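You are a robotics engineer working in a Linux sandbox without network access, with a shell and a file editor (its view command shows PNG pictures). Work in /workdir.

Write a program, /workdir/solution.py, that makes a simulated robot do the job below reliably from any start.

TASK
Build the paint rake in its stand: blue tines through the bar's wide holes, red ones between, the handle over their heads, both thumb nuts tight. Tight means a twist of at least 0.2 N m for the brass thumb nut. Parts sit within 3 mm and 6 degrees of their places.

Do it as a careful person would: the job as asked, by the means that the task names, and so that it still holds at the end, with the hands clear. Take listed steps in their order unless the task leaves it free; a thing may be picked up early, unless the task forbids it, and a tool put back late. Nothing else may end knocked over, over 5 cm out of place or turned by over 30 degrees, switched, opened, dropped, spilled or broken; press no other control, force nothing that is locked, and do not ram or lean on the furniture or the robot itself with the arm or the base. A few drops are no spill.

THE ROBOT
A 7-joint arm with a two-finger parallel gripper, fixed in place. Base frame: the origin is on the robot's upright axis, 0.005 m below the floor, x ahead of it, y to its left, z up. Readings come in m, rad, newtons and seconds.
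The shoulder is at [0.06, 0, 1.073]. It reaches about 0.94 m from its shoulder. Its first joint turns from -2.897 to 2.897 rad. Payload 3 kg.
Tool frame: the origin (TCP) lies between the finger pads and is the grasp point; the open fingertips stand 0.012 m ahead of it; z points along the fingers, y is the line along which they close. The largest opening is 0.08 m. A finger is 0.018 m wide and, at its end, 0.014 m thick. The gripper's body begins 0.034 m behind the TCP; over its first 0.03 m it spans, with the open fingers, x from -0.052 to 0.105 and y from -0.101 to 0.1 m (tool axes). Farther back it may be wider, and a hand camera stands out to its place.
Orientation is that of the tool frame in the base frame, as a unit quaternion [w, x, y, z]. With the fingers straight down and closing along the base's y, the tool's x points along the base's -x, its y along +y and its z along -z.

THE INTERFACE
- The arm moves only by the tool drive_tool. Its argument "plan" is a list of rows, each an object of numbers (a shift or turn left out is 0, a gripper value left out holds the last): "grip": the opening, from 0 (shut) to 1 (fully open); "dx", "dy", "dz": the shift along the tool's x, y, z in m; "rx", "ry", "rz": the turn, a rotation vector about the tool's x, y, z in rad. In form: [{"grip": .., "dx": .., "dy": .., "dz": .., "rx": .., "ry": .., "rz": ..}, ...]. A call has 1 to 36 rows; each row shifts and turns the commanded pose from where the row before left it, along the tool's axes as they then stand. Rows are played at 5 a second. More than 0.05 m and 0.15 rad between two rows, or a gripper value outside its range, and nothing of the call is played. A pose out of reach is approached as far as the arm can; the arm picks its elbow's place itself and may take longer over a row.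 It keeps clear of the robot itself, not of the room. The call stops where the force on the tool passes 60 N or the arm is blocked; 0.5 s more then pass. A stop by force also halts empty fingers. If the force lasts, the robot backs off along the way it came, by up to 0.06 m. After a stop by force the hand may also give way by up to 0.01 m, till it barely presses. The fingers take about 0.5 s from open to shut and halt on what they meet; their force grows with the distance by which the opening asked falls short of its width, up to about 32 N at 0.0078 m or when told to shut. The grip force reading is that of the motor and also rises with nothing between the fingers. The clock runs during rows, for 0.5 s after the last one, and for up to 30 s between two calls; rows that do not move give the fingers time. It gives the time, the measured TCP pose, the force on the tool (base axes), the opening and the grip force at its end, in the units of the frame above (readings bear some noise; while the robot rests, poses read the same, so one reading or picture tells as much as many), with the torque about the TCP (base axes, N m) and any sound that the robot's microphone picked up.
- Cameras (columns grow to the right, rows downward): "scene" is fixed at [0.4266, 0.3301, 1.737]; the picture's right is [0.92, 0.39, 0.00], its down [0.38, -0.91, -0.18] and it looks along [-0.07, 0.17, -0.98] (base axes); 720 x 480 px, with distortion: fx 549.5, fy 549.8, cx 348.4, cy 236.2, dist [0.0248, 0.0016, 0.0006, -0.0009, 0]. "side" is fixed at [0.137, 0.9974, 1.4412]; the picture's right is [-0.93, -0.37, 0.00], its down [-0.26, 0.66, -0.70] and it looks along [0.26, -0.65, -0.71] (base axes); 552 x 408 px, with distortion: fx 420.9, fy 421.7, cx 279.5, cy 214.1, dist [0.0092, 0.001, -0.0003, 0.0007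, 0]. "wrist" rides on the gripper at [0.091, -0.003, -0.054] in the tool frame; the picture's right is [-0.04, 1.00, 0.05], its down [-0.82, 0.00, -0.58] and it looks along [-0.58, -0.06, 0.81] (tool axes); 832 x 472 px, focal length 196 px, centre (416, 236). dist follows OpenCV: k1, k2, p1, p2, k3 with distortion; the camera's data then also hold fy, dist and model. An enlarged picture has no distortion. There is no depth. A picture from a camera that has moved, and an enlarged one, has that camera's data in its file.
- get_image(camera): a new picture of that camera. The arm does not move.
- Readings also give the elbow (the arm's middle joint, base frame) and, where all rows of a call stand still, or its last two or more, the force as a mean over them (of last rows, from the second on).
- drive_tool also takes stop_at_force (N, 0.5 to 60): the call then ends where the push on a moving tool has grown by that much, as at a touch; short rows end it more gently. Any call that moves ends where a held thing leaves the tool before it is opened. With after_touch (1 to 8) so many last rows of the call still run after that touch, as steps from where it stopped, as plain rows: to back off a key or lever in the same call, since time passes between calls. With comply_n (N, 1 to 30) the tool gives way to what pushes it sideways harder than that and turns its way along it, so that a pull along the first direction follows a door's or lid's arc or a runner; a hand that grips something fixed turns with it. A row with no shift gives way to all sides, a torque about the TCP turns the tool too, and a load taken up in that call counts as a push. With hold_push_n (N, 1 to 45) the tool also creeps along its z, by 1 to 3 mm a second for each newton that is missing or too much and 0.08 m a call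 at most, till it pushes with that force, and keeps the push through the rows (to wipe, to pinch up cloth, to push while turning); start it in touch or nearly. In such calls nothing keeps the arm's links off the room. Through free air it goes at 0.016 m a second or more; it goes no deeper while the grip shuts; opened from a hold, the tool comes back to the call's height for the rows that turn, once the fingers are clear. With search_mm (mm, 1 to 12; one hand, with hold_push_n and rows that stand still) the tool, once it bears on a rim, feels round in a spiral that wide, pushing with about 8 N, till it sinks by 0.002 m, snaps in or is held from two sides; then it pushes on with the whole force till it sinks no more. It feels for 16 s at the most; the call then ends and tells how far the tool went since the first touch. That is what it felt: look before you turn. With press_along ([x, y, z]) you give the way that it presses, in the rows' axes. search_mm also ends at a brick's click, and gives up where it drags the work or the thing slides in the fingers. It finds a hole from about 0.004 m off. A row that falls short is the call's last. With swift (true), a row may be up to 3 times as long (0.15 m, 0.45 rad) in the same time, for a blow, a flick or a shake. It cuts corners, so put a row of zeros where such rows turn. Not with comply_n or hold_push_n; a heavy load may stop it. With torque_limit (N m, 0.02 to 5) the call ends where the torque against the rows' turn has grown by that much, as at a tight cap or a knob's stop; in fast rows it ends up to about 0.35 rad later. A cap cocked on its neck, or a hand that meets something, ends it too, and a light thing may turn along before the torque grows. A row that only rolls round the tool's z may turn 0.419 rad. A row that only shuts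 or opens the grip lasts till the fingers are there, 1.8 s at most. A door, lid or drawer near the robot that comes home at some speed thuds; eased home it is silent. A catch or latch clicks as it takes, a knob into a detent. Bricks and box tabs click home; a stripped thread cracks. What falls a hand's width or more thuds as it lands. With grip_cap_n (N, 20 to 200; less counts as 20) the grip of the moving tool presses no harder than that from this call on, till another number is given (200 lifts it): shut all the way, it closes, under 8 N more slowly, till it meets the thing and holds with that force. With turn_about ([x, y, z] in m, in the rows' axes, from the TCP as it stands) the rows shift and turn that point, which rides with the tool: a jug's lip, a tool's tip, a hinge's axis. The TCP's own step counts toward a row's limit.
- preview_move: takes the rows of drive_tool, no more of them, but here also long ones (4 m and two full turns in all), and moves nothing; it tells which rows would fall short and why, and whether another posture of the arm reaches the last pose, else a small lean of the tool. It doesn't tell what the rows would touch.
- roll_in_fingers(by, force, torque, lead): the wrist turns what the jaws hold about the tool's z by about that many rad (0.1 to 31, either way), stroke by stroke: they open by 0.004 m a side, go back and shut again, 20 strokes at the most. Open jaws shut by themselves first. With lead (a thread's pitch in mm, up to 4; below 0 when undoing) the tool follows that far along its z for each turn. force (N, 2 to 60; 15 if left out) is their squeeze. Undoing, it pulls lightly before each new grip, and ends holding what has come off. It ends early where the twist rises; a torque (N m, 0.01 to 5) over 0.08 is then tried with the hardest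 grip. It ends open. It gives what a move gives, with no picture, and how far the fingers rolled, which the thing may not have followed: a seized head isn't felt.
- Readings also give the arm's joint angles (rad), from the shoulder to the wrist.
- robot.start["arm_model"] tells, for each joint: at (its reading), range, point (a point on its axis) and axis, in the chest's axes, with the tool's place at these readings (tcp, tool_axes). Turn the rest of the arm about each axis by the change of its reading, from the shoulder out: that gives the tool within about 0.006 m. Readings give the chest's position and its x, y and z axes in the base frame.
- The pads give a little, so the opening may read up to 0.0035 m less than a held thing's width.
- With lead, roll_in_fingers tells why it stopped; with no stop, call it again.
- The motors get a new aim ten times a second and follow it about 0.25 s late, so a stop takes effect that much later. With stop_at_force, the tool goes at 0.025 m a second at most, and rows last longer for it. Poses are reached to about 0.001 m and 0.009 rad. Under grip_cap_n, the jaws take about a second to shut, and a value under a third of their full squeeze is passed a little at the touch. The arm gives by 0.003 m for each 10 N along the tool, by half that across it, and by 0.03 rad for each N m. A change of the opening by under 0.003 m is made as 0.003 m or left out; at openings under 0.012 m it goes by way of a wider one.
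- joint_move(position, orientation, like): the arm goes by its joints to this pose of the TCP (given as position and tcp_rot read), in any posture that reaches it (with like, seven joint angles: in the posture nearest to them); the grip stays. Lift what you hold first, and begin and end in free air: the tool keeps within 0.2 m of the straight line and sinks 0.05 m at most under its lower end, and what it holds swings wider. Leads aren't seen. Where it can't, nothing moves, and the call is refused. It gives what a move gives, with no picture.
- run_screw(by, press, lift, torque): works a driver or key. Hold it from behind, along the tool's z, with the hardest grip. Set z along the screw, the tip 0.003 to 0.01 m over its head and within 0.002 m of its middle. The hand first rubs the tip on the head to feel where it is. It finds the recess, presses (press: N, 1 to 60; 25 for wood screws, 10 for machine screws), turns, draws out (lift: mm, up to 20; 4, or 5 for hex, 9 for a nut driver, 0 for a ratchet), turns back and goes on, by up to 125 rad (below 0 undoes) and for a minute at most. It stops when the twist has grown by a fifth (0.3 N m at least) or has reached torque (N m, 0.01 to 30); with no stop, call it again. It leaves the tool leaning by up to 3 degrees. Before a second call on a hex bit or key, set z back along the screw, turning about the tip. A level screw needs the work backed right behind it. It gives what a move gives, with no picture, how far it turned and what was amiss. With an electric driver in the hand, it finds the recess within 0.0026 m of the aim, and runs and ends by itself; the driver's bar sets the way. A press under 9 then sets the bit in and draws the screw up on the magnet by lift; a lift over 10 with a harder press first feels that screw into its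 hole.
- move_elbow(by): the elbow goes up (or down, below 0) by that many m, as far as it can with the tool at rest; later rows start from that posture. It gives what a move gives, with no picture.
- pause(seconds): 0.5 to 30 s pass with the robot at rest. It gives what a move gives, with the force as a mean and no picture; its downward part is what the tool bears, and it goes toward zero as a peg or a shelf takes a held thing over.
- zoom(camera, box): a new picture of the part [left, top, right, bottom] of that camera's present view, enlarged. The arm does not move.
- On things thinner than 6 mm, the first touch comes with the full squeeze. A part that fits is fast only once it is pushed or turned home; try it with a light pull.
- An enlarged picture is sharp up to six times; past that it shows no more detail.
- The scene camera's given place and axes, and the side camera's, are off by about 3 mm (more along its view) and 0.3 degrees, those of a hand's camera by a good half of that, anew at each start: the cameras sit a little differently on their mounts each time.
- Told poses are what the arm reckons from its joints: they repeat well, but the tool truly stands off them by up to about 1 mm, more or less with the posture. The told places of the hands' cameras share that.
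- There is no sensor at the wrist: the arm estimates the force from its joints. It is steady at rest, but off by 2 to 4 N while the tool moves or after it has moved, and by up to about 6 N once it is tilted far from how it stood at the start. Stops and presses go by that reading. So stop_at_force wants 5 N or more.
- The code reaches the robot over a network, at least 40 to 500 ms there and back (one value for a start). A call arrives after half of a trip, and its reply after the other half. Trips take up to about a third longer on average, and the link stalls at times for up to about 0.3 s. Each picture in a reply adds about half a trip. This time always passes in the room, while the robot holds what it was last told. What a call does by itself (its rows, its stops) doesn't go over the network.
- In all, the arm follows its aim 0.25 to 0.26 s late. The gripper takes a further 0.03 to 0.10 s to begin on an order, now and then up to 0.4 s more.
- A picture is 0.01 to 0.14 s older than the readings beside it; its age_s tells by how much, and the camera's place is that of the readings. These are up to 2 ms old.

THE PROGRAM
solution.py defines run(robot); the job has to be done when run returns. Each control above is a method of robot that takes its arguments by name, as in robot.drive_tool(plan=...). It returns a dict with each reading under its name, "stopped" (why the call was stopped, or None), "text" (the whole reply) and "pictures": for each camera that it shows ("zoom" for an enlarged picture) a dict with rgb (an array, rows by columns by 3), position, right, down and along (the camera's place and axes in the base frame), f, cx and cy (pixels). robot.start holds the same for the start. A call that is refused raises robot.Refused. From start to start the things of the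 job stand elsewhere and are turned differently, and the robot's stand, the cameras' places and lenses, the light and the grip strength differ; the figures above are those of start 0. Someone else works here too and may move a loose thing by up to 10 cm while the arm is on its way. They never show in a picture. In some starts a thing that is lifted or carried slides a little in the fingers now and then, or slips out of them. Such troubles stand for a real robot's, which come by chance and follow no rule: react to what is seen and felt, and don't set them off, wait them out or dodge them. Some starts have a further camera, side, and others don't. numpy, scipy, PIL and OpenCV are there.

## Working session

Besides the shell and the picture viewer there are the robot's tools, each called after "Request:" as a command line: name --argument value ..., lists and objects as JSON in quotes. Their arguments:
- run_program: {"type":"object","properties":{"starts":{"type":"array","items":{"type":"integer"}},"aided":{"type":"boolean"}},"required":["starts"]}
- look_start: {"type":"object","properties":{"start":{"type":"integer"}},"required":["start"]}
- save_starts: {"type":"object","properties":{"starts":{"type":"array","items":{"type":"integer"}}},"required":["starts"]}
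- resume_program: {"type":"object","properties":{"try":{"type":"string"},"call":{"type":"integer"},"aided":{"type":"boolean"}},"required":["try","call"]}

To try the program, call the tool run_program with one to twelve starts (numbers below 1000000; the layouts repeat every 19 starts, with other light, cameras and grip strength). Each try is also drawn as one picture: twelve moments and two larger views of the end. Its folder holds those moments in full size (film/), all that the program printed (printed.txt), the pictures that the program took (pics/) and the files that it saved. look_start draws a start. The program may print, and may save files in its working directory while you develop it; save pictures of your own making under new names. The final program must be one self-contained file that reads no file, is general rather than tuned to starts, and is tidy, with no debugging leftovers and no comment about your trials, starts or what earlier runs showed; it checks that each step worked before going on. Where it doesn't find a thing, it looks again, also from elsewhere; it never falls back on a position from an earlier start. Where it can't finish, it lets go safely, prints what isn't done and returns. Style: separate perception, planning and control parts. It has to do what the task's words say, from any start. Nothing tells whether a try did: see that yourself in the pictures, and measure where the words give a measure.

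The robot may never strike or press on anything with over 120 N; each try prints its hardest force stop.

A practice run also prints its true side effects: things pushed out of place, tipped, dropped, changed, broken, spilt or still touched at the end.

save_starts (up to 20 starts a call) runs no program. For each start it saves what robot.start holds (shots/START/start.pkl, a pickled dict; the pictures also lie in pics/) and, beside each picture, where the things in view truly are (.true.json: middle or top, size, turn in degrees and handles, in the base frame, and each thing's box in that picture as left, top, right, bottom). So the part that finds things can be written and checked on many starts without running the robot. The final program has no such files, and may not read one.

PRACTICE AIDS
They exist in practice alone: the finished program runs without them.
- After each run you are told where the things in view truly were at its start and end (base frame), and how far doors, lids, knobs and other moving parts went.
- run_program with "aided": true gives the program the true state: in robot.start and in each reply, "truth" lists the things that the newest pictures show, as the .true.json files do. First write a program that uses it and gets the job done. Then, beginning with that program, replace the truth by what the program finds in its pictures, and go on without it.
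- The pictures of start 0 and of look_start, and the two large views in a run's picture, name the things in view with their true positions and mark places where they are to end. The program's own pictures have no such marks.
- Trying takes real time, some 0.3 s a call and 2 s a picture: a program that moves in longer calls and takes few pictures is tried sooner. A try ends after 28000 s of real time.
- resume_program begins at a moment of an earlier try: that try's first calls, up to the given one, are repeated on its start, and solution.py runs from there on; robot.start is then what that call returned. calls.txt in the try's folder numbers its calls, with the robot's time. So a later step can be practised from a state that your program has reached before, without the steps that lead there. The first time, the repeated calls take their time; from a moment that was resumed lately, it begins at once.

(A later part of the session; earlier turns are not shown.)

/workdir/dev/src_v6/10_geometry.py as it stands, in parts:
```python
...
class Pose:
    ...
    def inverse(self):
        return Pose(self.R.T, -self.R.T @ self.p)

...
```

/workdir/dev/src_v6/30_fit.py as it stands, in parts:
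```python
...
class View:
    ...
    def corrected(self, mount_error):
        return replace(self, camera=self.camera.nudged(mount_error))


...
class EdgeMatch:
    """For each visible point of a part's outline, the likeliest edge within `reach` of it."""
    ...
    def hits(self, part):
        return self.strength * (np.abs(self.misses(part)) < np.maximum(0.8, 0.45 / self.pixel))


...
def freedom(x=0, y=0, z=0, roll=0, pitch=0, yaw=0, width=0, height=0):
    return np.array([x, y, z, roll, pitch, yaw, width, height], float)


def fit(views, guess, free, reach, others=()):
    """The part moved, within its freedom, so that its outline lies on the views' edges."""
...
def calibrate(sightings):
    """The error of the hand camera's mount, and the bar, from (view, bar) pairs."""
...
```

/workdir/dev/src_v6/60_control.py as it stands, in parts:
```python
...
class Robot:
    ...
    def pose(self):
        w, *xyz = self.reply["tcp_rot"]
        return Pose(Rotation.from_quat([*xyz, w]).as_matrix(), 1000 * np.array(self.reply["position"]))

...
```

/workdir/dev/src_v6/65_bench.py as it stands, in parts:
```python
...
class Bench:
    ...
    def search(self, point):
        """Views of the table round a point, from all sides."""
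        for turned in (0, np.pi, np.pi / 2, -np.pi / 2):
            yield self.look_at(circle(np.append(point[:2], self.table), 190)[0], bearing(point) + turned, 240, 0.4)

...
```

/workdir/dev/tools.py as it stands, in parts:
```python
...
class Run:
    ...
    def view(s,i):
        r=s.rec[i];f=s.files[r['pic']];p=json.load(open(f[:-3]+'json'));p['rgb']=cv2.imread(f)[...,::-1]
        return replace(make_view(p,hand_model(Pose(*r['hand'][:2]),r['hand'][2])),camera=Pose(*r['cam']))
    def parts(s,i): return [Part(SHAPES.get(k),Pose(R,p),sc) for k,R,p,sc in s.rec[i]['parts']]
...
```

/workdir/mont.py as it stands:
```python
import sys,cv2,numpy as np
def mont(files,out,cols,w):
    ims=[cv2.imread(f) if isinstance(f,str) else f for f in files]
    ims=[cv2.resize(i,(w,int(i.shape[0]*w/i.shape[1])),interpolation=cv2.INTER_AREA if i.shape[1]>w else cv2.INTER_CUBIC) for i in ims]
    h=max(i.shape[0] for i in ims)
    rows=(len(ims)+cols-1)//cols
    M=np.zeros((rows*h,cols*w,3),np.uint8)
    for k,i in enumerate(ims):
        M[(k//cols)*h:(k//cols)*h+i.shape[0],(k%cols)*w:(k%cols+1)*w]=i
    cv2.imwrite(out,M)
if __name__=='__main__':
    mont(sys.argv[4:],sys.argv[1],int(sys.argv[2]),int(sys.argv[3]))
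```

View /workdir/runs/034_start129/pics/005_wrist.png

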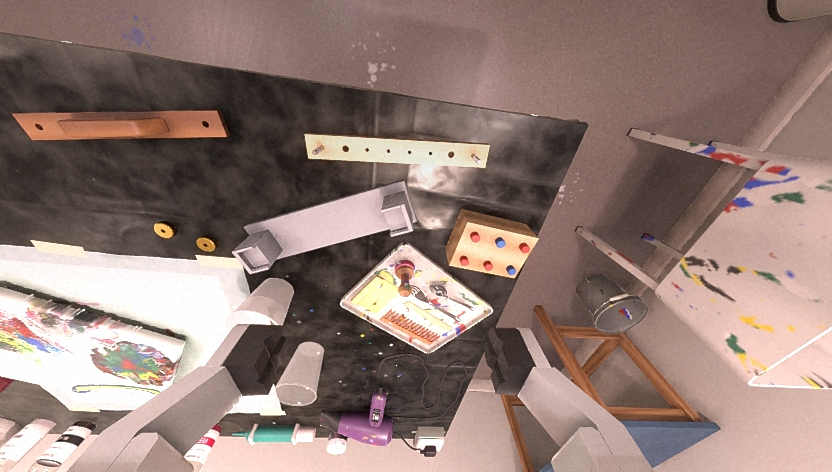

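```bash
cd /workdir && for s in 112 117; do echo == $s; grep -E 'sighting|^bar |calibrated|TROUBLE' runs/034_start$s/log.txt | head -22 | cut -c1-200; done; for s in 113 118 131; do echo == $s; grep -vE '^  #|^      moved|^    settle' runs/034_start$s/log.txt | sed -n '/STEP the handle/,/STEP the first nut/p' | cut -c1-210; done
```

```text
== 112
bar [pic 2 rec 0] <bar [388.3  502.16 801.28] yaw 136.46 tilt 0.0 sup 0.00>
  sighting [pic 3 rec 1] <bar [388.83 501.11 801.38] yaw 136.44 tilt 0.6 sup 0.88>
  sighting [pic 4 rec 2] <bar [391.39 500.02 801.32] yaw 136.41 tilt 0.5 sup 0.98>
  sighting [pic 5 rec 3] <bar [390.61 500.25 801.31] yaw 136.39 tilt 0.3 sup 0.98>
  sighting [pic 6 rec 4] <bar [387.12 501.3  801.35] yaw 136.53 tilt 0.4 sup 0.97>
  sighting [pic 7 rec 5] <bar [386.1  501.97 801.59] yaw 136.45 tilt 0.4 sup 0.96>
  sighting [pic 8 rec 6] <bar [389.87 498.62 801.53] yaw 136.38 tilt 0.6 sup 0.87>
  sighting [pic 9 rec 7] <bar [391.12 499.49 801.59] yaw 136.45 tilt 0.4 sup 0.99>
calibrated [-0.51  0.37 -0.43] [ 5.71  0.76 -9.96] <bar [389.84 499.95 796.48] yaw 136.94 tilt 0.0 sup 0.37> [103.75 103.75 102.8 ]
TROUBLE finding the parts the views of the bar disagree
bar [pic 14 rec 8] <bar [388.41 502.21 800.78] yaw 136.43 tilt 0.0 sup 0.00>
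  sighting [pic 15 rec 9] <bar [388.69 500.58 800.88] yaw 136.46 tilt 0.5 sup 0.87>
  sighting [pic 16 rec 10] <bar [391.52 499.53 800.82] yaw 136.41 tilt 0.4 sup 0.97>
  sighting [pic 17 rec 11] <bar [389.91 499.48 800.81] yaw 136.40 tilt 0.3 sup 0.98>
  sighting [pic 18 rec 12] <bar [387.17 501.33 800.86] yaw 136.53 tilt 0.3 sup 0.98>
  sighting [pic 19 rec 13] <bar [386.22 501.35 800.88] yaw 136.47 tilt 0.4 sup 0.97>
  sighting [pic 20 rec 14] <bar [389.64 498.43 800.84] yaw 136.37 tilt 0.6 sup 0.88>
  sighting [pic 21 rec 15] <bar [390.12 498.67 800.89] yaw 136.53 tilt 0.5 sup 0.97>
calibrated [-0.91 -0.35 -1.08] [ 3.33  2.65 -9.94] <bar [389.42 499.22 796.19] yaw 136.99 tilt 0.0 sup 0.74> [104.02 104.02 102.83]
bar seated <bar [571.35 514.64 852.56] yaw 143.79 tilt 0.3 sup 0.95> -0.18
== 117
bar [pic 2 rec 0] <bar [344.1  417.5  801.06] yaw 136.74 tilt 0.0 sup 0.00>
  sighting [pic 3 rec 1] <bar [342.79 420.79 801.2 ] yaw 136.71 tilt 0.4 sup 0.86>
  sighting [pic 4 rec 2] <bar [347.07 414.25 801.34] yaw 136.66 tilt 0.3 sup 0.98>
  sighting [pic 5 rec 3] <bar [346.13 415.03 801.31] yaw 136.70 tilt 0.3 sup 0.98>
  sighting [pic 6 rec 4] <bar [341.41 420.58 801.34] yaw 136.68 tilt 0.2 sup 0.97>
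  sighting [pic 7 rec 5] <bar [340.55 421.34 801.32] yaw 136.71 tilt 0.2 sup 0.97>
  sighting [pic 8 rec 6] <bar [345.94 413.71 801.47] yaw 136.67 tilt 0.5 sup 0.89>
  sighting [pic 9 rec 7] <bar [349.7  416.55 801.51] yaw 136.72 tilt 0.2 sup 0.98>
calibrated [-2.03 -1.96  0.04] [-3.28  0.78  3.46] <bar [345.6  417.83 790.37] yaw 136.54 tilt 0.0 sup 0.59> [109.75 109.75 106.23]
TROUBLE finding the parts the views of the bar disagree
bar [pic 13 rec 8] <bar [344.2  417.57 801.54] yaw 136.73 tilt 0.0 sup 0.00>
  sighting [pic 14 rec 9] <bar [342.27 420.78 801.71] yaw 136.72 tilt 0.3 sup 0.89>
  sighting [pic 15 rec 10] <bar [347.25 414.08 801.84] yaw 136.67 tilt 0.3 sup 0.98>
  sighting [pic 16 rec 11] <bar [345.91 415.2  801.81] yaw 136.70 tilt 0.3 sup 0.98>
  sighting [pic 17 rec 12] <bar [341.04 420.64 801.85] yaw 136.65 tilt 0.2 sup 0.97>
  sighting [pic 18 rec 13] <bar [339.99 421.52 801.85] yaw 136.69 tilt 0.1 sup 0.98>
  sighting [pic 19 rec 14] <bar [345.98 413.44 801.98] yaw 136.67 tilt 0.5 sup 0.89>
  sighting [pic 20 rec 15] <bar [349.74 416.68 802.01] yaw 136.70 tilt 0.2 sup 0.98>
calibrated [-2.01 -1.65 -0.49] [-2.89  1.33  2.38] <bar [345.43 417.87 790.62] yaw 136.61 tilt 0.0 sup 0.79> [109.93 109.93 106.51]
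TROUBLE the bar in the stand a move was cut short (stopped in row 9: the held thing left the tool; the commanded pose is now the measured one)
bar seated <bar [464.52 527.62 849.14] yaw 148.71 tilt 0.1 sup 0.97> -0.07
== 113
STEP the handle at call 165 real 262 cpu 12
  track stand [pic 42 rec 48] <stand [365.66 473.06 765.06] yaw 144.42 tilt 0.0 sup 0.76>
  track bar [pic 42 rec 49] <bar [366.7  472.82 822.49] yaw 144.48 tilt 0.0 sup 0.94> [ 0.11 -0.13 -0.2 ]
inspect handle [pic 43 rec 50] <handle [508.02 209.31 765.24] yaw 130.56 tilt 0.0 sup 0.96>
      option <[517.94 197.89 794.45] [163.52 -75.25   0.  ]> 31.89 stretch 417.05 room 80.71 cost 4.23
  last look [pic 44 rec 51] <handle [508.13 209.1  764.82] yaw 130.56 tilt 0.0 sup 0.99> [-0.05 -0.18  0.05]
  in hand [pic 45 rec 52] <handle [365.77 473.49 900.33] yaw 143.87 tilt 1.4 sup 0.87> [-14.4   -0.    29.58] [-14.38  -0.2   32.12] [-0.01  1.69  0.42]
  down [-0.22  0.56 -2.06] False
  in hand [pic 46 rec 53] <handle [367.01 473.49 846.54] yaw 144.36 tilt 0.5 sup 0.84> [-14.38  -0.2   32.12] [-14.24  -0.36  33.07] [-0.07  1.55  0.37]
TROUBLE the handle the stand is no longer where it was
AGAIN the handle at call 184 real 301 cpu 12
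  track stand [pic 47 rec 54] <stand [365.52 473.36 765.07] yaw 144.44 tilt 0.0 sup 0.73>
  track bar [pic 47 rec 55] <bar [365.81 473.12 822.34] yaw 144.72 tilt 0.0 sup 0.95> [ 0.89  0.28 -0.15]
  in hand [pic 48 rec 56] <handle [365.43 473.05 902.87] yaw 144.76 tilt 0.5 sup 0.93> [-14.24  -0.36  33.07] [-14.15  -0.23  32.05] [-0.01  1.93  0.45]
  down [ 0.83 -0.82 -1.29] True
  in hand [pic 49 rec 57] <handle [366.73 472.62 847.9 ] yaw 144.73 tilt 0.1 sup 0.89> [-14.15  -0.23  32.05] [-14.18  -0.32  32.43] [0.   1.56 0.4 ]
  track stand [pic 50 rec 58] <stand [365.49 473.23 765.39] yaw 144.43 tilt 0.0 sup 0.74>
  track bar [pic 50 rec 59] <bar [365.7  472.88 822.34] yaw 144.78 tilt 0.0 sup 0.93> [-0.05  0.26  0.  ]
handle seated [pic 50 rec 60] <handle [365.69 473.41 848.94] yaw 144.83 tilt 0.6 sup 0.96> [ 0.32 -0.43 -0.49]
STEP the first nut at call 200 real 334 cpu 12
== 118
STEP the handle at call 149 real 233 cpu 10
  track stand [pic 41 rec 47] <stand [380.99 692.43 743.13] yaw 147.75 tilt 0.0 sup 0.79>
  track bar [pic 41 rec 48] <bar [380.85 691.56 797.57] yaw 147.74 tilt 0.0 sup 0.97> [0.69 1.22 0.37]
inspect handle [pic 42 rec 49] <handle [573.65 404.69 742.94] yaw 143.01 tilt 0.0 sup 0.98>
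      option <[585.76 395.67 771.44] [170.71 -57.09   0.  ]> 33.28 stretch 577.80 room 51.58 cost 4.18
  last look [pic 43 rec 50] <handle [573.72 404.65 742.57] yaw 143.03 tilt 0.0 sup 0.98> [-0.05 -0.04 -0.02]
  in hand [pic 44 rec 51] <handle [381.65 691.85 874.74] yaw 147.39 tilt 0.1 sup 0.96> [-14.9    0.    28.33] [-14.7   -0.24  27.83] [-0.04 -0.2   0.17]
  down [ 0.41  0.82 -0.01] True
  in hand [pic 45 rec 52] <handle [381.78 692.28 819.71] yaw 147.52 tilt 3.8 sup 0.76> [-14.7   -0.24  27.83] [-14.47  -0.41  31.3 ] [-0.07  3.76  0.51]
  in hand [pic 46 rec 53] <handle [380.56 690.92 875.48] yaw 148.17 tilt 1.6 sup 0.88> [-14.47  -0.41  31.3 ] [-14.46   0.15  30.91] [-0.02  1.86 -0.05]
  down [-0.09  0.59  0.95] True
  in hand [pic 47 rec 54] <handle [380.44 692.82 822.59] yaw 147.47 tilt 2.5 sup 0.90> [-14.46   0.15  30.91] [-14.19   0.02  32.07] [-0.07  3.69 -0.13]
  in hand [pic 48 rec 55] <handle [380.96 691.4  876.83] yaw 147.91 tilt 2.3 sup 0.92> [-14.19   0.02  32.07] [-14.41   0.18  30.35] [-0.04  1.63 -0.08]
  down [ 0.56  0.26 20.74] True
  in hand [pic 49 rec 56] <handle [382.89 690.92 843.14] yaw 147.91 tilt 1.2 sup 0.89> [-14.41   0.18  30.35] [-14.18   0.31  30.69] [ 0.    2.18 -0.25]
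  track stand [pic 50 rec 57] <stand [381.03 692.17 742.93] yaw 147.74 tilt 0.0 sup 0.77>
  track bar [pic 50 rec 58] <bar [380.98 692.53 797.35] yaw 147.61 tilt 0.0 sup 0.97> [ 0.41 -0.89 -0.22]
  in hand [pic 51 rec 59] <handle [381.03 691.65 875.26] yaw 147.27 tilt 0.3 sup 0.89> [-14.18   0.31  30.69] [-14.23   0.19  30.45] [ 0.03  1.96 -0.12]
  down [-0.47  0.19 -0.96] False
  in hand [pic 52 rec 60] <handle [381.07 692.91 819.93] yaw 147.39 tilt 3.0 sup 0.76> [-14.23   0.19  30.45] [-13.97   0.06  32.51] [0.02 4.45 0.12]
TROUBLE the handle the stand is no longer where it was
AGAIN the handle at call 194 real 332 cpu 11
  track stand [pic 53 rec 61] <stand [380.93 692.09 742.67] yaw 147.74 tilt 0.0 sup 0.79>
  track bar [pic 53 rec 62] <bar [380.42 692.5  797.14] yaw 147.50 tilt 0.0 sup 0.95> [ 0.45  0.33 -0.21]
  in hand [pic 54 rec 63] <handle [379.23 692.53 876.53] yaw 147.79 tilt 2.5 sup 0.92> [-13.97   0.06  32.51] [-14.19   0.15  30.47] [ 0.03  1.92 -0.06]
  down [ 0.18 -0.35 -0.88] True
  in hand [pic 55 rec 64] <handle [381.16 692.5  820.3 ] yaw 147.64 tilt 3.4 sup 0.75> [-14.19   0.15  30.47] [-13.95  -0.12  31.89] [-0.03  4.94  0.04]
  in hand [pic 56 rec 65] <handle [380.03 692.68 876.68] yaw 147.31 tilt 3.4 sup 0.96> [-13.95  -0.12  31.89] [-14.21   0.09  29.95] [ 0.04  1.66 -0.01]
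  down [ 0.7  -0.58 -0.73] True
  in hand [pic 57 rec 66] <handle [380.88 693.02 820.58] yaw 147.35 tilt 3.3 sup 0.82> [-14.21   0.09  29.95] [-13.92  -0.09  31.61] [0.02 4.61 0.02]
  in hand [pic 58 rec 67] <handle [381.02 692.27 875.7 ] yaw 147.80 tilt 2.8 sup 0.99> [-13.92  -0.09  31.61] [-14.15   0.1   30.21] [ 0.06  1.95 -0.03]
  down [ 0.21  0.75 19.98] True
  in hand [pic 59 rec 68] <handle [383.44 691.72 842.3 ] yaw 147.28 tilt 2.7 sup 0.85> [-14.15   0.1   30.21] [-12.96   0.08  31.37] [ 0.03  4.41 -0.01]
  track stand [pic 60 rec 69] <stand [380.97 692.26 742.9 ] yaw 147.74 tilt 0.0 sup 0.77>
  track bar [pic 60 rec 70] <bar [381.52 692.54 797.31] yaw 147.73 tilt 0.0 sup 0.97> [-0.9  -0.62  0.17]
  in hand [pic 61 rec 71] <handle [380.86 692.94 876.19] yaw 148.05 tilt 2.4 sup 0.94> [-12.96   0.08  31.37] [-14.06   0.14  30.27] [ 0.09  2.05 -0.05]
  down [ 0.6  -0.3  -1.23] True
  in hand [pic 62 rec 72] <handle [382.72 691.86 818.73] yaw 147.41 tilt 3.3 sup 0.73> [-14.06   0.14  30.27] [-13.61   0.04  33.34] [0.05 4.84 0.18]
  track stand [pic 63 rec 73] <stand [380.94 692.09 742.99] yaw 147.76 tilt 0.0 sup 0.79>
  track bar [pic 63 rec 74] <bar [381.74 692.21 797.17] yaw 147.74 tilt 0.0 sup 0.95> [-0.36  0.16 -0.14]
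handle seated [pic 63 rec 75] <handle [382.88 692.13 823.35] yaw 147.56 tilt 0.9 sup 0.97> [-1.01 -0.54  0.41]
STEP the first nut at call 243 real 428 cpu 12
== 131
STEP the handle at call 148 real 207 cpu 11
  track stand [pic 41 rec 49] <stand [572.21 512.9  796.72] yaw 143.58 tilt 0.0 sup 0.65>
  track bar [pic 41 rec 50] <bar [572.59 512.21 853.21] yaw 143.44 tilt 0.0 sup 0.98> [ 0.6   0.38 -0.18]
  candidates handle [pic 42 rec 51] <handle [690.62 225.65 797.18] yaw 150.05 tilt 0.0 sup 0.76>
inspect handle [pic 42 rec 52] <handle [690.62 225.65 797.18] yaw 150.05 tilt 0.0 sup 0.76>
      option <[703.88 218.16 825.87] [173.89 -46.49   0.  ]> 34.70 stretch 593.19 room 76.34 cost 5.96
  last look [pic 43 rec 53] <handle [690.86 225.72 796.76] yaw 150.06 tilt 0.0 sup 0.98> [-0.01  0.07  0.34]
TROUBLE the handle a move was cut short (stopped in row 4: the held thing left the tool; the commanded pose is now the measured one)
AGAIN the handle at call 161 real 223 cpu 13
  track stand [pic 44 rec 54] <stand [572.79 512.71 796.94] yaw 143.56 tilt 0.0 sup 0.67>
  track bar [pic 44 rec 55] <bar [573.16 512.   853.46] yaw 143.42 tilt 0.0 sup 0.96> [-0.58 -0.17  0.25]
inspect handle [pic 45 rec 56] <handle [692.07 225.42 797.18] yaw 150.26 tilt 0.0 sup 0.89>
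      option <[705.18 218.02 826.19] [173.97 -46.19   0.  ]> 34.70 stretch 594.35 room 77.03 cost 5.98
  last look [pic 46 rec 57] <handle [692.23 225.35 796.91] yaw 150.24 tilt 0.0 sup 0.99> [ 0.07 -0.11  0.18]
  in hand [pic 47 rec 58] <handle [574.26 511.04 931.12] yaw 143.51 tilt 1.1 sup 0.97> [-15.25  -0.    29.58] [-14.85  -0.28  31.93] [-0.04  1.11 -0.12]
  down [ 0.03  0.49 -2.04] False
  in hand [pic 48 rec 59] <handle [573.22 512.33 876.65] yaw 143.63 tilt 1.6 sup 0.89> [-14.85  -0.28  31.93] [-15.2   -0.1   33.19] [-0.03  1.99 -0.23]
TROUBLE the handle the stand is no longer where it was
AGAIN the handle at call 178 real 252 cpu 13
  track stand [pic 49 rec 60] <stand [572.35 512.93 796.65] yaw 143.55 tilt 0.0 sup 0.64>
  track bar [pic 49 rec 61] <bar [572.4  512.25 853.11] yaw 143.48 tilt 0.0 sup 0.96> [ 0.75  0.25 -0.35]
  in hand [pic 50 rec 62] <handle [572.07 512.26 933.06] yaw 142.93 tilt 0.9 sup 0.72> [-15.2   -0.1   33.19] [-15.74  -0.09  31.64] [-0.    1.07 -0.13]
  down [-0.35  0.67 -1.79] False
  in hand [pic 51 rec 63] <handle [573.75 511.32 876.93] yaw 143.44 tilt 1.2 sup 0.99> [-15.74  -0.09  31.64] [-14.14   0.1   32.52] [-0.21  1.52 -0.29]
TROUBLE the handle the stand is no longer where it was
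AGAIN the handle at call 192 real 280 cpu 13
  track stand [pic 52 rec 64] <stand [572.46 512.99 796.81] yaw 143.55 tilt 0.0 sup 0.64>
  track bar [pic 52 rec 65] <bar [572.29 512.09 853.3 ] yaw 143.58 tilt 0.0 sup 0.96> [0.   0.19 0.19]
  in hand [pic 53 rec 66] <handle [570.91 512.85 932.98] yaw 143.58 tilt 0.3 sup 0.97> [-14.14   0.1   32.52] [-14.86   0.12  32.29] [-0.45  1.72 -0.27]
  down [-0.2   0.76 -1.67] False
  in hand [pic 54 rec 67] <handle [572.22 512.23 877.3 ] yaw 143.75 tilt 1.0 sup 0.88> [-14.86   0.12  32.29] [-14.91   0.26  33.11] [-0.46  2.1  -0.33]
TROUBLE the handle the stand is no longer where it was
AGAIN the handle at call 202 real 304 cpu 13
  track stand [pic 55 rec 68] <stand [572.58 512.66 796.98] yaw 143.43 tilt 0.0 sup 0.63>
  track bar [pic 55 rec 69] <bar [571.76 512.27 853.45] yaw 143.46 tilt 0.0 sup 0.95> [0.53 0.17 0.15]
  in hand [pic 56 rec 70] <handle [571.75 512.73 935.43] yaw 143.16 tilt 0.5 sup 0.82> [-14.91   0.26  33.11] [-15.57   0.09  31.91] [-0.42  1.46 -0.16]
  down [ 0.2   0.73 -1.7 ] True
  in hand [pic 57 rec 71] <handle [573.24 512.06 877.8 ] yaw 143.45 tilt 0.5 sup 0.89> [-15.57   0.09  31.91] [-14.44   0.02  32.62] [-0.22  1.64 -0.07]
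  track stand [pic 58 rec 72] <stand [572.67 512.69 796.84] yaw 143.53 tilt 0.0 sup 0.65>
  track bar [pic 58 rec 73] <bar [572.18 512.08 853.17] yaw 143.57 tilt 0.0 sup 0.95> [-0.45 -0.09 -0.29]
handle seated [pic 58 rec 74] <handle [572.94 512.16 879.31] yaw 143.68 tilt 0.5 sup 0.90> [-0.56 -0.52 -0.6 ]
STEP the first nut at call 218 real 331 cpu 14
```

```bash
cd /workdir && for s in 118 122 132; do echo == $s; W=190 ./lg.sh 034_$s | grep -B4 -A8 'does not lie as' ; done; cat src/50_planning.py | sed -n 1,140p
```

```text
== 118
STEP the first nut at call 243 real 428 cpu 12
inspect nut [pic 64 rec 76] <nut [543.19 608.83 742.94] yaw 0.00 tilt 0.0 sup 0.96>
      option <[542.92 608.45 756.63] [154.08 -93.05   0.  ]> 38.58 stretch 697.43 room 9.69 cost 7.25
  last look [pic 65 rec 77] <nut [543.44 608.2  743.62] yaw 0.00 tilt 0.0 sup 0.14> [ 0.51 -0.25 -0.01]
TROUBLE the first nut the part does not lie as it was seen
AGAIN the first nut at call 250 real 439 cpu 13
  track stand [pic 66 rec 78] <stand [380.99 692.31 743.36] yaw 147.76 tilt 0.0 sup 0.81>
  track bar [pic 66 rec 79] <bar [381.87 692.41 797.54] yaw 147.74 tilt 0.0 sup 0.91> [-0.   -0.23  0.37]
  nut on stud [pic 67 rec 80] <nut [462.96 641.08 830.2 ] yaw 147.74 tilt 0.0 sup 0.47> gap -1.03 [ 0.1   0.71 43.86]
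  candidates nut [pic 68 rec 81] <nut [509.3  569.85 742.94] yaw 0.00 tilt 0.0 sup 0.98>
inspect nut [pic 68 rec 82] <nut [509.3  569.85 742.94] yaw 0.00 tilt 0.0 sup 0.98>
      option <[509.25 569.79 756.13] [ 124.74 -129.77   -0.  ]> 38.58 stretch 646.99 room 11.87 cost 5.11
  last look [pic 69 rec 83] <nut [509.17 569.66 743.2 ] yaw -0.00 tilt 0.0 sup 1.00> [-0.08 -0.12  0.07]
== 122
STEP the second nut at call 228 real 389 cpu 14
inspect nut [pic 53 rec 65] <nut [602.81 421.63 877.07] yaw 124.25 tilt 0.0 sup 0.95>
      option <[602.4  421.32 890.82] [  88.8  -156.57   -0.  ]> 42.00 stretch 599.32 room 13.41 cost 5.98
  last look [pic 54 rec 66] <nut [603.16 421.97 877.82] yaw 124.25 tilt 0.0 sup 0.02> [0.76 0.65 0.  ]
TROUBLE the second nut the part does not lie as it was seen
AGAIN the second nut at call 236 real 401 cpu 15
  track stand [pic 55 rec 67] <stand [426.45 474.82 877.26] yaw 139.09 tilt 0.0 sup 0.71>
  track bar [pic 55 rec 68] <bar [426.07 475.06 942.64] yaw 138.81 tilt 0.0 sup 0.87> [ 0.2  -0.59 -0.08]
  nut on stud [pic 56 rec 69] <nut [343.64 547.3  983.9 ] yaw 138.81 tilt 0.0 sup 0.32> gap 0.81 [-0.19 -0.43 40.72]
  candidates nut [pic 57 rec 70] <nut [526.27 418.24 957.37] yaw 136.81 tilt 97.3 sup 0.53>
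inspect nut [pic 57 rec 71] <nut [526.27 418.24 957.37] yaw 136.81 tilt 97.3 sup 0.53>
  two views [pic 57 rec 72] <nut [521.97 413.35 956.85] yaw 137.85 tilt 95.3 sup 0.56> 64.42
  two views [pic 58 rec 73] <nut [521.97 413.35 956.85] yaw 137.85 tilt 95.3 sup 0.56>
== 132
STEP the first nut at call 187 real 326 cpu 12
inspect nut [pic 47 rec 57] <nut [512.18 317.41 763.74] yaw 153.52 tilt 0.0 sup 0.93>
      option <[512.12 317.36 776.85] [ 109.05 -143.2    -0.  ]> 36.59 stretch 472.87 room 29.97 cost 0.70
  last look [pic 48 rec 58] <nut [511.21 317.14 763.84] yaw 153.52 tilt 0.0 sup 0.17> [-0.91 -0.23 -0.01]
TROUBLE the first nut the part does not lie as it was seen
AGAIN the first nut at call 194 real 338 cpu 13
  track stand [pic 49 rec 59] <stand [365.31 472.84 763.16] yaw 144.42 tilt 0.0 sup 0.72>
  track bar [pic 49 rec 60] <bar [365.3  473.54 820.59] yaw 144.58 tilt 0.0 sup 0.90> [-0.13  0.2   0.05]
  nut on stud [pic 50 rec 61] <nut [438.15 421.82 856.11] yaw 144.58 tilt 0.0 sup 0.35> gap -0.10 [ 0.67 -0.03 41.72]
  candidates nut [pic 51 rec 62] <nut [539.38 249.29 763.74] yaw 29.75 tilt 0.0 sup 0.94>
inspect nut [pic 51 rec 63] <nut [539.38 249.29 763.74] yaw 29.75 tilt 0.0 sup 0.94>
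      option <[539.3  249.28 776.84] [  82.52 -159.97   -0.  ]> 36.59 stretch 460.96 room 69.78 cost 0.00
  last look [pic 52 rec 64] <nut [539.5  249.05 763.92] yaw 29.75 tilt 0.0 sup 0.97> [ 0.2  -0.23  0.08]
# =============================================================================
# Planning
# =============================================================================

SHOULDER = np.array([60.0, 0.0, 1073.0])
WRIST_BACK, WRIST_ASIDE = 207, 88       # from the TCP to the centre of the wrist
UPPER_ARM, FOREARM, FOREARM_KINK = 327, 393, 0.21
LEAST_REACH, EASY_REACH, FULL_REACH = 300, 706, 715     # from the shoulder to the centre of the wrist
ROLL_MIDDLE, ROLL_RANGE = 0.785, 2.6    # of the last joint, counted from the arm's bearing
FINGERS_DOWN = np.diag([-1.0, 1.0, -1.0])
CAMERA = Box((20, 112), (-18, 18), (-100, -44))
SLEEVE, SLEEVE_ROUNDING = Box((-FOREARM, 12), (-25, 100), (-12, 12)), 38    # the forearm, from the wrist's centre
LEAST_PITCH, MOST_PITCH, MOST_LEAN = -0.5, 0.8, 0.56    # at which the hand still clears the table under its fingers
WIDEST = 80
NUT_GRASP = FINGERTIP + 3.2             # the TCP's height above a nut's foot while it is turned


def all_round(degrees):
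    return np.radians(np.arange(0, 360, degrees))


def either_side(angle, *offsets):
    return [angle + side * offset for offset, side in product(offsets, (1, -1))]


def bearing(point):
    return float(np.arctan2(point[1] - SHOULDER[1], point[0] - SHOULDER[0]))


def tool_at(position, facing, pitch=0.0):
    """Fingers down and the camera looking towards `facing`; a pitch lifts the camera."""
    return Pose(turn(Z * facing) @ FINGERS_DOWN @ turn(Y * pitch), np.array(position, float))


def wrist_roll(position, facing):
    """How far the last joint is from the middle of its range."""
    return wrap(facing - bearing(position) - ROLL_MIDDLE)


def facing_and_lean(tool):
    """The tool's yaw, unwrapped as the last joint demands, and the turn that leans it."""
    axis = np.cross(-Z, tool.R[:, 2])
    lean = unit(axis) * np.arctan2(length(axis), -tool.R[2, 2])
    facing = Pose(turn(-lean) @ tool.R @ FINGERS_DOWN).yaw
    return bearing(tool.p) + ROLL_MIDDLE + wrist_roll(tool.p, facing), lean


def facing_along(part):
    """That direction along a part which leaves the last joint more room."""
    return min((part.pose.yaw, part.pose.yaw + np.pi), key=lambda yaw: abs(wrist_roll(part.pose.p, yaw)))


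def facing_across(part):
    """That direction across a part which leads away from the robot."""
    return bearing(part.pose.p) + wrap(part.pose.yaw + np.pi / 2 - bearing(part.pose.p), np.pi)


def turned_towards(part, yaw):
    """A part that is the same from both ends, with its x axis nearest to a yaw."""
    flipped = abs(wrap(part.pose.yaw - yaw)) > np.pi / 2
    return part.placed(part.pose @ Pose(turn(Z * np.pi * flipped)))


def wrist_centre(tool):
    """Where the wrist's centre lies from the shoulder."""
    axis = tool.R[:, 2]
    behind = tool.p - WRIST_BACK * axis - SHOULDER
    return behind - WRIST_ASIDE * unit(behind - (behind @ axis) * axis)


def stretch(tool):
    return length(wrist_centre(tool))


def forearm(centre):
    """The forearm's direction with the elbow up."""
    cosine = (centre @ centre + FOREARM ** 2 - UPPER_ARM ** 2) / (2 * length(centre) * FOREARM)
    return turn((np.arccos(np.clip(cosine, -1, 1)) + FOREARM_KINK) * unit(np.cross(Z, centre))) @ unit(centre)


def within_reach(tool, reach=EASY_REACH):
    """The pose, drawn towards the robot as far as the arm needs."""
    for _ in range(500):
        if stretch(tool) > reach:
            tool = tool.shifted(-2 * heading(bearing(tool.p)))
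    return tool


def pull_needed(points):
    """The shift that brings the farthest of some points within reach of the upright tool."""
    tool = max((tool_at(point, 0) for point in points), key=stretch)
    return np.zeros(3) if stretch(tool) < FULL_REACH else within_reach(tool).p - tool.p


def path(start, end, stride):
    """Poses from one pose to another, at most `stride` and a small turn apart."""
    (facing0, lean0), (facing1, lean1) = facing_and_lean(start), facing_and_lean(end)
    swing = abs(facing1 - facing0) + length(lean1 - lean0)
    count = int(max(length(end.p - start.p) / stride, swing / 0.14)) + 1
    return [Pose(turn(lean0 + t * (lean1 - lean0)) @ tool_at(end.p, facing0 + t * (facing1 - facing0)).R,
                 start.p + t * (end.p - start.p)) for t in np.arange(1, count + 1) / count]


def spin(start, angle, stride=0.41):
    """Poses that only roll the tool about its own axis."""
    count = int(abs(angle) / stride) + 1
    return [start @ Pose(turn(Z * angle * t)) for t in np.arange(1, count + 1) / count]


def viewpoint(target, facing, height, ahead=0.25):
    """The tool `height` above a point, which the camera sees `ahead` of straight down (a slope)."""
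    facing = bearing(target) + ROLL_MIDDLE + np.clip(wrist_roll(target, facing), -ROLL_RANGE, ROLL_RANGE)
    return within_reach(tool_at(target + Z * height + heading(facing) * (90 - ahead * (height + 54)), facing))


def calibration_poses(bar):
    """Shifted, leant and turned views of the bar, which between them fix the camera's mount."""
    top, facing = bar.at(Z * BAR_TOP), facing_across(bar)
    middle = viewpoint(top, facing, 150)
    poses = [viewpoint(top, facing - 1.2, 150, 0.55)] if wrist_roll(top, facing) > 1.2 - ROLL_RANGE else []
    poses += [within_reach(middle.nudged(step)) for step in (
        (0, -110, 0, 0, 0, 0), (0, -55, 0, -0.35, 0, 0), (0, 55, 0, 0.35, 0, 0), (0, 110, 0, 0, 0, 0))]
    return poses + [viewpoint(top, facing + angle, 150, 0.55) for angle in (1.2, 2.4)]


def distance_to(box, points):
    """Distances from points to a box, below zero inside it."""
    beyond = np.maximum(box.low - points, points - box.high)
    return np.linalg.norm(np.maximum(beyond, 0), axis=1) + np.minimum(beyond.max(1), 0)


def clearance(tool, opening, obstacles):
    """The least distance from the hand to some points as it comes down to a pose."""
    near = obstacles[np.linalg.norm((obstacles - tool.p)[:, :2], axis=1) < 190]
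    boxes = hand_model(tool, opening).shape + [CAMERA]
    points = tool.inverse()(np.vstack([near, near - Z * 25, near - Z * 60]))
    points = points[points[:, 2] < 40]
    return min(distance_to(box, points).min(initial=100) for box in boxes)
```

```bash
cd /workdir && grep -nE 'STAND_TOP|SEAT *[,=]|STUD_TOP' src/20_shapes.py | head; cat > /tmp/t6.py <<'EOF'
import glob,re,numpy as np
num=r'[-\d.]+'
for f in sorted(glob.glob('/workdir/runs/0[23]*/log.txt')):
    L=[l for l in open(f) if not l.startswith(('  #','  truth','      moved','    settle'))]
    for i,l in enumerate(L):
        if l.startswith('  down') and i+1<len(L) and 'in hand' in L[i+1]:
            d=[float(x) for x in re.findall(num,l)]
            m=re.search(r'<(\w+) \[([^\]]*)\] yaw \S+ tilt (\S+) sup (\S+)>',L[i+1]);kind=m[1];z=float(m[2].split()[2])
            fin=[x for x in L[i:] if x.startswith(kind+' seated')]
            if not fin: continue
            zf=float(re.search(r'<(\w+) \[([^\]]*)\]',fin[-1 if kind=='bar' else 0])[2].split()[2])
            acc='in hand' not in L[i+2] and 'TROUBLE' not in L[i+2]
            if not acc or abs(z-zf)>2.2 or float(m[3])>1.5: print(f.split('/')[-2],kind,d[2],l.split()[-1],'gap %.1f'%(z-zf),'tilt',m[3],'ACC' if acc else '')
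EOF
python3 /tmp/t6.py | head -80; grep -h '^calibrated' runs/0[23]*/log.txt | grep -oE 'sup [0-9.]+' | sort | uniq -c | awk '{printf "%s:%s ", $3,$1}'
```

```text
111:BAR_WIDTH, BAR_TOP, STUD_TOP = 30, 14, 48
112:FOOT_TOP, SEAT, STAND_TOP = 8, 55, 64
116:HANDLE_SEAT, NUT_SEAT = (0, 0, BAR_TOP + HEAD_TOP), BAR_TOP + HEAD_TOP + PLATE_TOP
129:    return [Cylinder(x, 3, (foot, STUD_TOP - 3), weight, rims=()),
130:            Cylinder(x, (3, 1.9), (STUD_TOP - 3, STUD_TOP), weight / 2, rims=(1,))]
146:        Box((end * 121, end * 126.5), (-21, 21), (SEAT, STAND_TOP)),
147:        Box((end * 95, end * 121), (-21, -17.6), (SEAT, STAND_TOP)),
148:        Box((end * 95, end * 121), (17.6, 21), (SEAT, STAND_TOP)))]
158:    "loaded stand": STAND + [Box((-120, 120), (-15, 15), (SEAT, SEAT + BAR_TOP))],
163:    "stud": stud_shape(0, NUT_SEAT, 1),
020_start16 bar 7.49 True gap 8.3 tilt 0.5 
020_start16 bar 7.1 True gap 7.9 tilt 0.8 
020_start16 bar 7.4 True gap 8.1 tilt 0.6 
020_start16 bar 7.42 True gap 8.4 tilt 0.4 
020_start16 bar 7.3 True gap 7.9 tilt 0.7 
020_start16 bar 7.41 True gap 7.9 tilt 0.6 
020_start16 bar 6.9 True gap 7.7 tilt 0.9 
020_start16 bar 7.0 True gap 7.5 tilt 0.9 
020_start16 bar 7.41 True gap 7.8 tilt 0.8 
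020_start20 handle -0.83 True gap -1.9 tilt 1.0 
020_start20 handle 19.96 True gap 22.7 tilt 0.5 
020_start20 handle 19.93 True gap 19.0 tilt 1.7 
021_start13 handle 0.77 True gap 3.2 tilt 0.9 
021_start13 handle 1.4 True gap 3.9 tilt 0.7 
026_start31 handle 1.0 True gap -1.7 tilt 2.0 
027_start39 bar 8.85 True gap 8.4 tilt 0.3 
027_start39 bar 8.47 True gap 8.8 tilt 0.2 
027_start39 bar 8.56 True gap 8.7 tilt 0.2 ACC
030_start45 bar 5.52 True gap 4.8 tilt 2.3 
030_start45 bar 5.61 True gap 5.0 tilt 2.3 
030_start52 handle 24.62 True gap 25.9 tilt 0.5 
030_start52 handle 1.08 True gap 2.4 tilt 0.2 ACC
030_start55 handle -0.86 True gap -4.4 tilt 1.0 
030_start55 handle -0.56 True gap -4.0 tilt 1.3 
030_start55 handle 21.29 True gap 18.0 tilt 1.4 ACC
030_start55 handle 1.06 True gap -2.3 tilt 1.5 
030_start55 handle -0.97 True gap -4.9 tilt 2.5 
030_start55 handle 20.97 True gap 18.4 tilt 0.7 
030_start55 handle -1.24 True gap -4.8 tilt 2.1 
030_start56 handle -1.07 True gap -4.1 tilt 0.8 
031_start100 handle -1.57 False gap -4.5 tilt 4.9 
031_start100 handle -1.03 True gap -3.7 tilt 3.1 ACC
031_start103 handle 0.86 True gap -0.8 tilt 2.4 
031_start103 handle 24.94 True gap 25.9 tilt 0.0 
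031_start103 handle -0.98 True gap -2.2 tilt 2.0 ACC
031_start105 handle 1.46 True gap 2.7 tilt 0.2 ACC
031_start106 handle -0.66 True gap -2.3 tilt 3.3 
031_start110 bar 0.45 True gap 0.0 tilt 0.1 
031_start110 bar 0.45 True gap 0.3 tilt 0.3 
031_start110 bar 0.53 True gap 0.1 tilt 0.2 
034_start112 handle 1.55 True gap -2.5 tilt 2.0 ACC
034_start113 handle -2.06 False gap -2.4 tilt 0.5 
034_start114 bar 5.21 True gap 4.9 tilt 2.3 
034_start115 handle -0.8 True gap -2.6 tilt 1.9 ACC
034_start118 handle -0.01 True gap -3.6 tilt 3.8 
034_start118 handle 0.95 True gap -0.8 tilt 2.5 
034_start118 handle 20.74 True gap 19.8 tilt 1.2 ACC
034_start118 handle -0.96 False gap -3.4 tilt 3.0 
034_start118 handle -0.88 True gap -3.1 tilt 3.4 
034_start118 handle -0.73 True gap -2.8 tilt 3.3 
034_start118 handle 19.98 True gap 18.9 tilt 2.7 ACC
034_start118 handle -1.23 True gap -4.6 tilt 3.3 ACC
034_start122 handle -0.9 True gap -2.5 tilt 2.2 ACC
034_start131 handle -2.04 False gap -2.7 tilt 1.6 
034_start131 handle -1.79 False gap -2.4 tilt 1.2 
034_start131 handle -1.67 False gap -2.0 tilt 1.0 
0.37:1 0.47:1 0.59:1 0.62:1 0.71:1 0.74:1 0.78:2 0.79:2 0.80:2 0.82:1 0.83:2 0.84:1 0.85:3 0.86:4 0.87:6 0.88:13 0.89:9 0.90:5 0.91:5 0.92:7 0.93:2 0.94:3 0.95:2 0.97:1 
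```

```bash
cd /workdir && grep -E '^calibrated' runs/0[23]*/log.txt | grep -E 'sup 0\.([3-7])' | cut -c1-170; cat > /tmp/t7.py <<'EOF'
exec(open('/workdir/dev/tools.py').read())
for run,idx in (('034_start112',range(1,8)),('034_start112',range(9,16)),('034_start117',range(1,8)),('034_start117',range(9,16)),('034_start131',range(1,8)),('034_start116',range(1,8))):
    R=Run(run);S=[(R.view(i),R.parts(i)[0]) for i in idx]
    me,bar=calibrate(S);print(run,me[:3],me[3:]*1e3,bar.pose.p,bar.scale,bar.support)
    for v,b in S:
        v=v.corrected(me);m=EdgeMatch(v,bar,.8)
        p=fit([v],bar,freedom(3,3,3,0,0,.02),3)
        print('   ',bar.pose.inverse()(p.pose.p),'%.2f'%np.degrees(p.pose.yaw-bar.pose.yaw),'%.2f %.2f'%(np.average(m.hits(bar),weights=m.weights),p.support))
EOF
python3 /tmp/t7.py
```

```text
runs/020_start19/log.txt:calibrated [ 0.27 -0.69 -0.29] [-2.62 -2.27  5.64] <bar [610.54 334.65 726.55] yaw 144.94 tilt 0.0 sup 0.47> [89.91 89.91 92.07]
runs/027_start38/log.txt:calibrated [ 0.03 -0.95 -1.1 ] [-0.64 -1.    2.67] <bar [610.67 335.26 726.53] yaw 144.90 tilt 0.0 sup 0.79> [90.06 90.06 91.86]
runs/030_start45/log.txt:calibrated [ 1.52 -4.43 -0.93] [-4.61  0.15 -6.24] <bar [439.65 333.29 796.21] yaw 130.62 tilt 0.0 sup 0.78> [104.33 104.33 105.6 ]
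runs/030_start52/log.txt:calibrated [ 0.73 -0.36  3.35] [-0.86 -4.55 -5.34] <bar [580.58 253.3  912.83] yaw 124.76 tilt 0.0 sup 0.62> [103.78 103.78 119.28]
runs/034_start112/log.txt:calibrated [-0.51  0.37 -0.43] [ 5.71  0.76 -9.96] <bar [389.84 499.95 796.48] yaw 136.94 tilt 0.0 sup 0.37> [103.75 103.75 102.8 ]
runs/034_start112/log.txt:calibrated [-0.91 -0.35 -1.08] [ 3.33  2.65 -9.94] <bar [389.42 499.22 796.19] yaw 136.99 tilt 0.0 sup 0.74> [104.02 104.02 102.83]
runs/034_start117/log.txt:calibrated [-2.03 -1.96  0.04] [-3.28  0.78  3.46] <bar [345.6  417.83 790.37] yaw 136.54 tilt 0.0 sup 0.59> [109.75 109.75 106.23]
runs/034_start117/log.txt:calibrated [-2.01 -1.65 -0.49] [-2.89  1.33  2.38] <bar [345.43 417.87 790.62] yaw 136.61 tilt 0.0 sup 0.79> [109.93 109.93 106.51]
runs/034_start122/log.txt:calibrated [-0.33 -1.84  0.83] [ 1.08  1.55 -0.88] <bar [321.85 437.38 877.07] yaw 142.09 tilt 0.0 sup 0.78> [109.38 109.38 118.98]
runs/034_start131/log.txt:calibrated [-0.16 -0.35  0.74] [ 1.13  1.34 -2.14] <bar [390.4  498.74 797.18] yaw 136.84 tilt 0.0 sup 0.71> [103.89 103.89 102.85]
034_start112 [-0.51  0.37 -0.43] [ 5.71  0.76 -9.96] [389.84 499.95 796.48] [1.04 1.04 1.03] 0.3706256955344153
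    [-0.01 -0.01 -0.32] -0.05 0.83 0.88
    [-0.05  0.03  0.1 ] -0.03 0.98 0.98
    [-0.18 -0.56  0.42] 0.03 0.37 0.98
    [-0.21  0.81 -0.51] -0.06 0.30 0.97
    [0.   0.02 0.04] 0.00 0.96 0.96
    [-0.05  0.08  0.05] -0.06 0.86 0.88
    [ 0.09  0.1  -0.21] 0.11 0.95 0.96
034_start112 [-0.91 -0.35 -1.08] [ 3.33  2.65 -9.94] [389.42 499.22 796.19] [1.04 1.04 1.03] 0.7377567140600316
    [ 0.15 -0.25 -0.35] -0.02 0.79 0.88
    [-0.19 -0.01  0.19] -0.04 0.97 0.97
    [ 0.08 -0.02 -0.03] -0.02 0.98 0.98
    [ 0.06  0.36 -0.43] -0.03 0.67 0.97
    [-0.45 -0.12 -0.46] 0.02 0.91 0.97
    [-0.21 -0.2   0.1 ] -0.09 0.75 0.88
    [ 0.15  0.31 -0.31] 0.18 0.84 0.95
034_start117 [-2.03 -1.96  0.04] [-3.28  0.78  3.46] [345.6  417.83 790.37] [1.1  1.1  1.06] 0.5889409237406539
    [ 0.04 -0.04  0.46] 0.03 0.84 0.85
    [ 0.04 -0.01 -0.05] -0.01 0.98 0.98
    [ 0.01  0.39 -0.46] -0.02 0.61 0.98
    [-0.1  -0.55  0.23] 0.06 0.39 0.97
    [0.05 0.01 0.01] 0.02 0.97 0.97
    [ 0.14 -0.08  0.04] 0.02 0.88 0.89
    [-0.06  0.02 -0.06] -0.04 0.98 0.98
034_start117 [-2.01 -1.65 -0.49] [-2.89  1.33  2.38] [345.43 417.87 790.62] [1.1  1.1  1.07] 0.7923772421273045
    [0.08 0.05 0.59] 0.03 0.87 0.88
    [ 0.03 -0.02 -0.06] 0.01 0.98 0.98
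    [ 0.07  0.33 -0.16] -0.01 0.80 0.98
    [-0.05 -0.51 -0.11] 0.02 0.53 0.95
    [ 0.02 -0.01 -0.  ] -0.01 0.98 0.98
    [ 0.03 -0.05 -0.02] 0.02 0.89 0.89
    [-0.06  0.    0.03] -0.05 0.98 0.98
034_start131 [-0.16 -0.35  0.74] [ 1.13  1.34 -2.14] [390.4  498.74 797.18] [1.04 1.04 1.03] 0.7116903633491312
    [-0.19  0.18  0.49] 0.07 0.60 0.67
    [ 0.1  -0.04 -0.11] -0.02 0.96 0.96
    [-0.01  0.09 -0.05] 0.01 0.97 0.97
    [0.03 0.02 0.26] -0.01 0.96 0.97
    [ 0.06 -0.02 -0.  ] 0.01 0.96 0.96
    [-0.14 -0.22  0.17] -0.10 0.71 0.73
    [-0.01  0.04 -0.04] 0.04 0.88 0.88
034_start116 [ 0.58 -1.    0.63] [-0.86  0.69 -1.78] [342.61 526.53 720.66] [0.92 0.92 0.91] 0.9374009508716323
    [ 0.02 -0.15 -0.02] -0.00 0.93 0.93
    [ 0.03 -0.07 -0.05] 0.02 0.97 0.97
    [-0.01  0.08 -0.28] 0.01 0.98 0.98
    [-0.02  0.06  0.23] -0.01 0.97 0.98
    [ 0.03 -0.04 -0.07] 0.01 0.97 0.98
    [-0.12  0.01  0.16] -0.01 0.90 0.90
    [ 0.08  0.06 -0.04] 0.00 0.98 0.99
```

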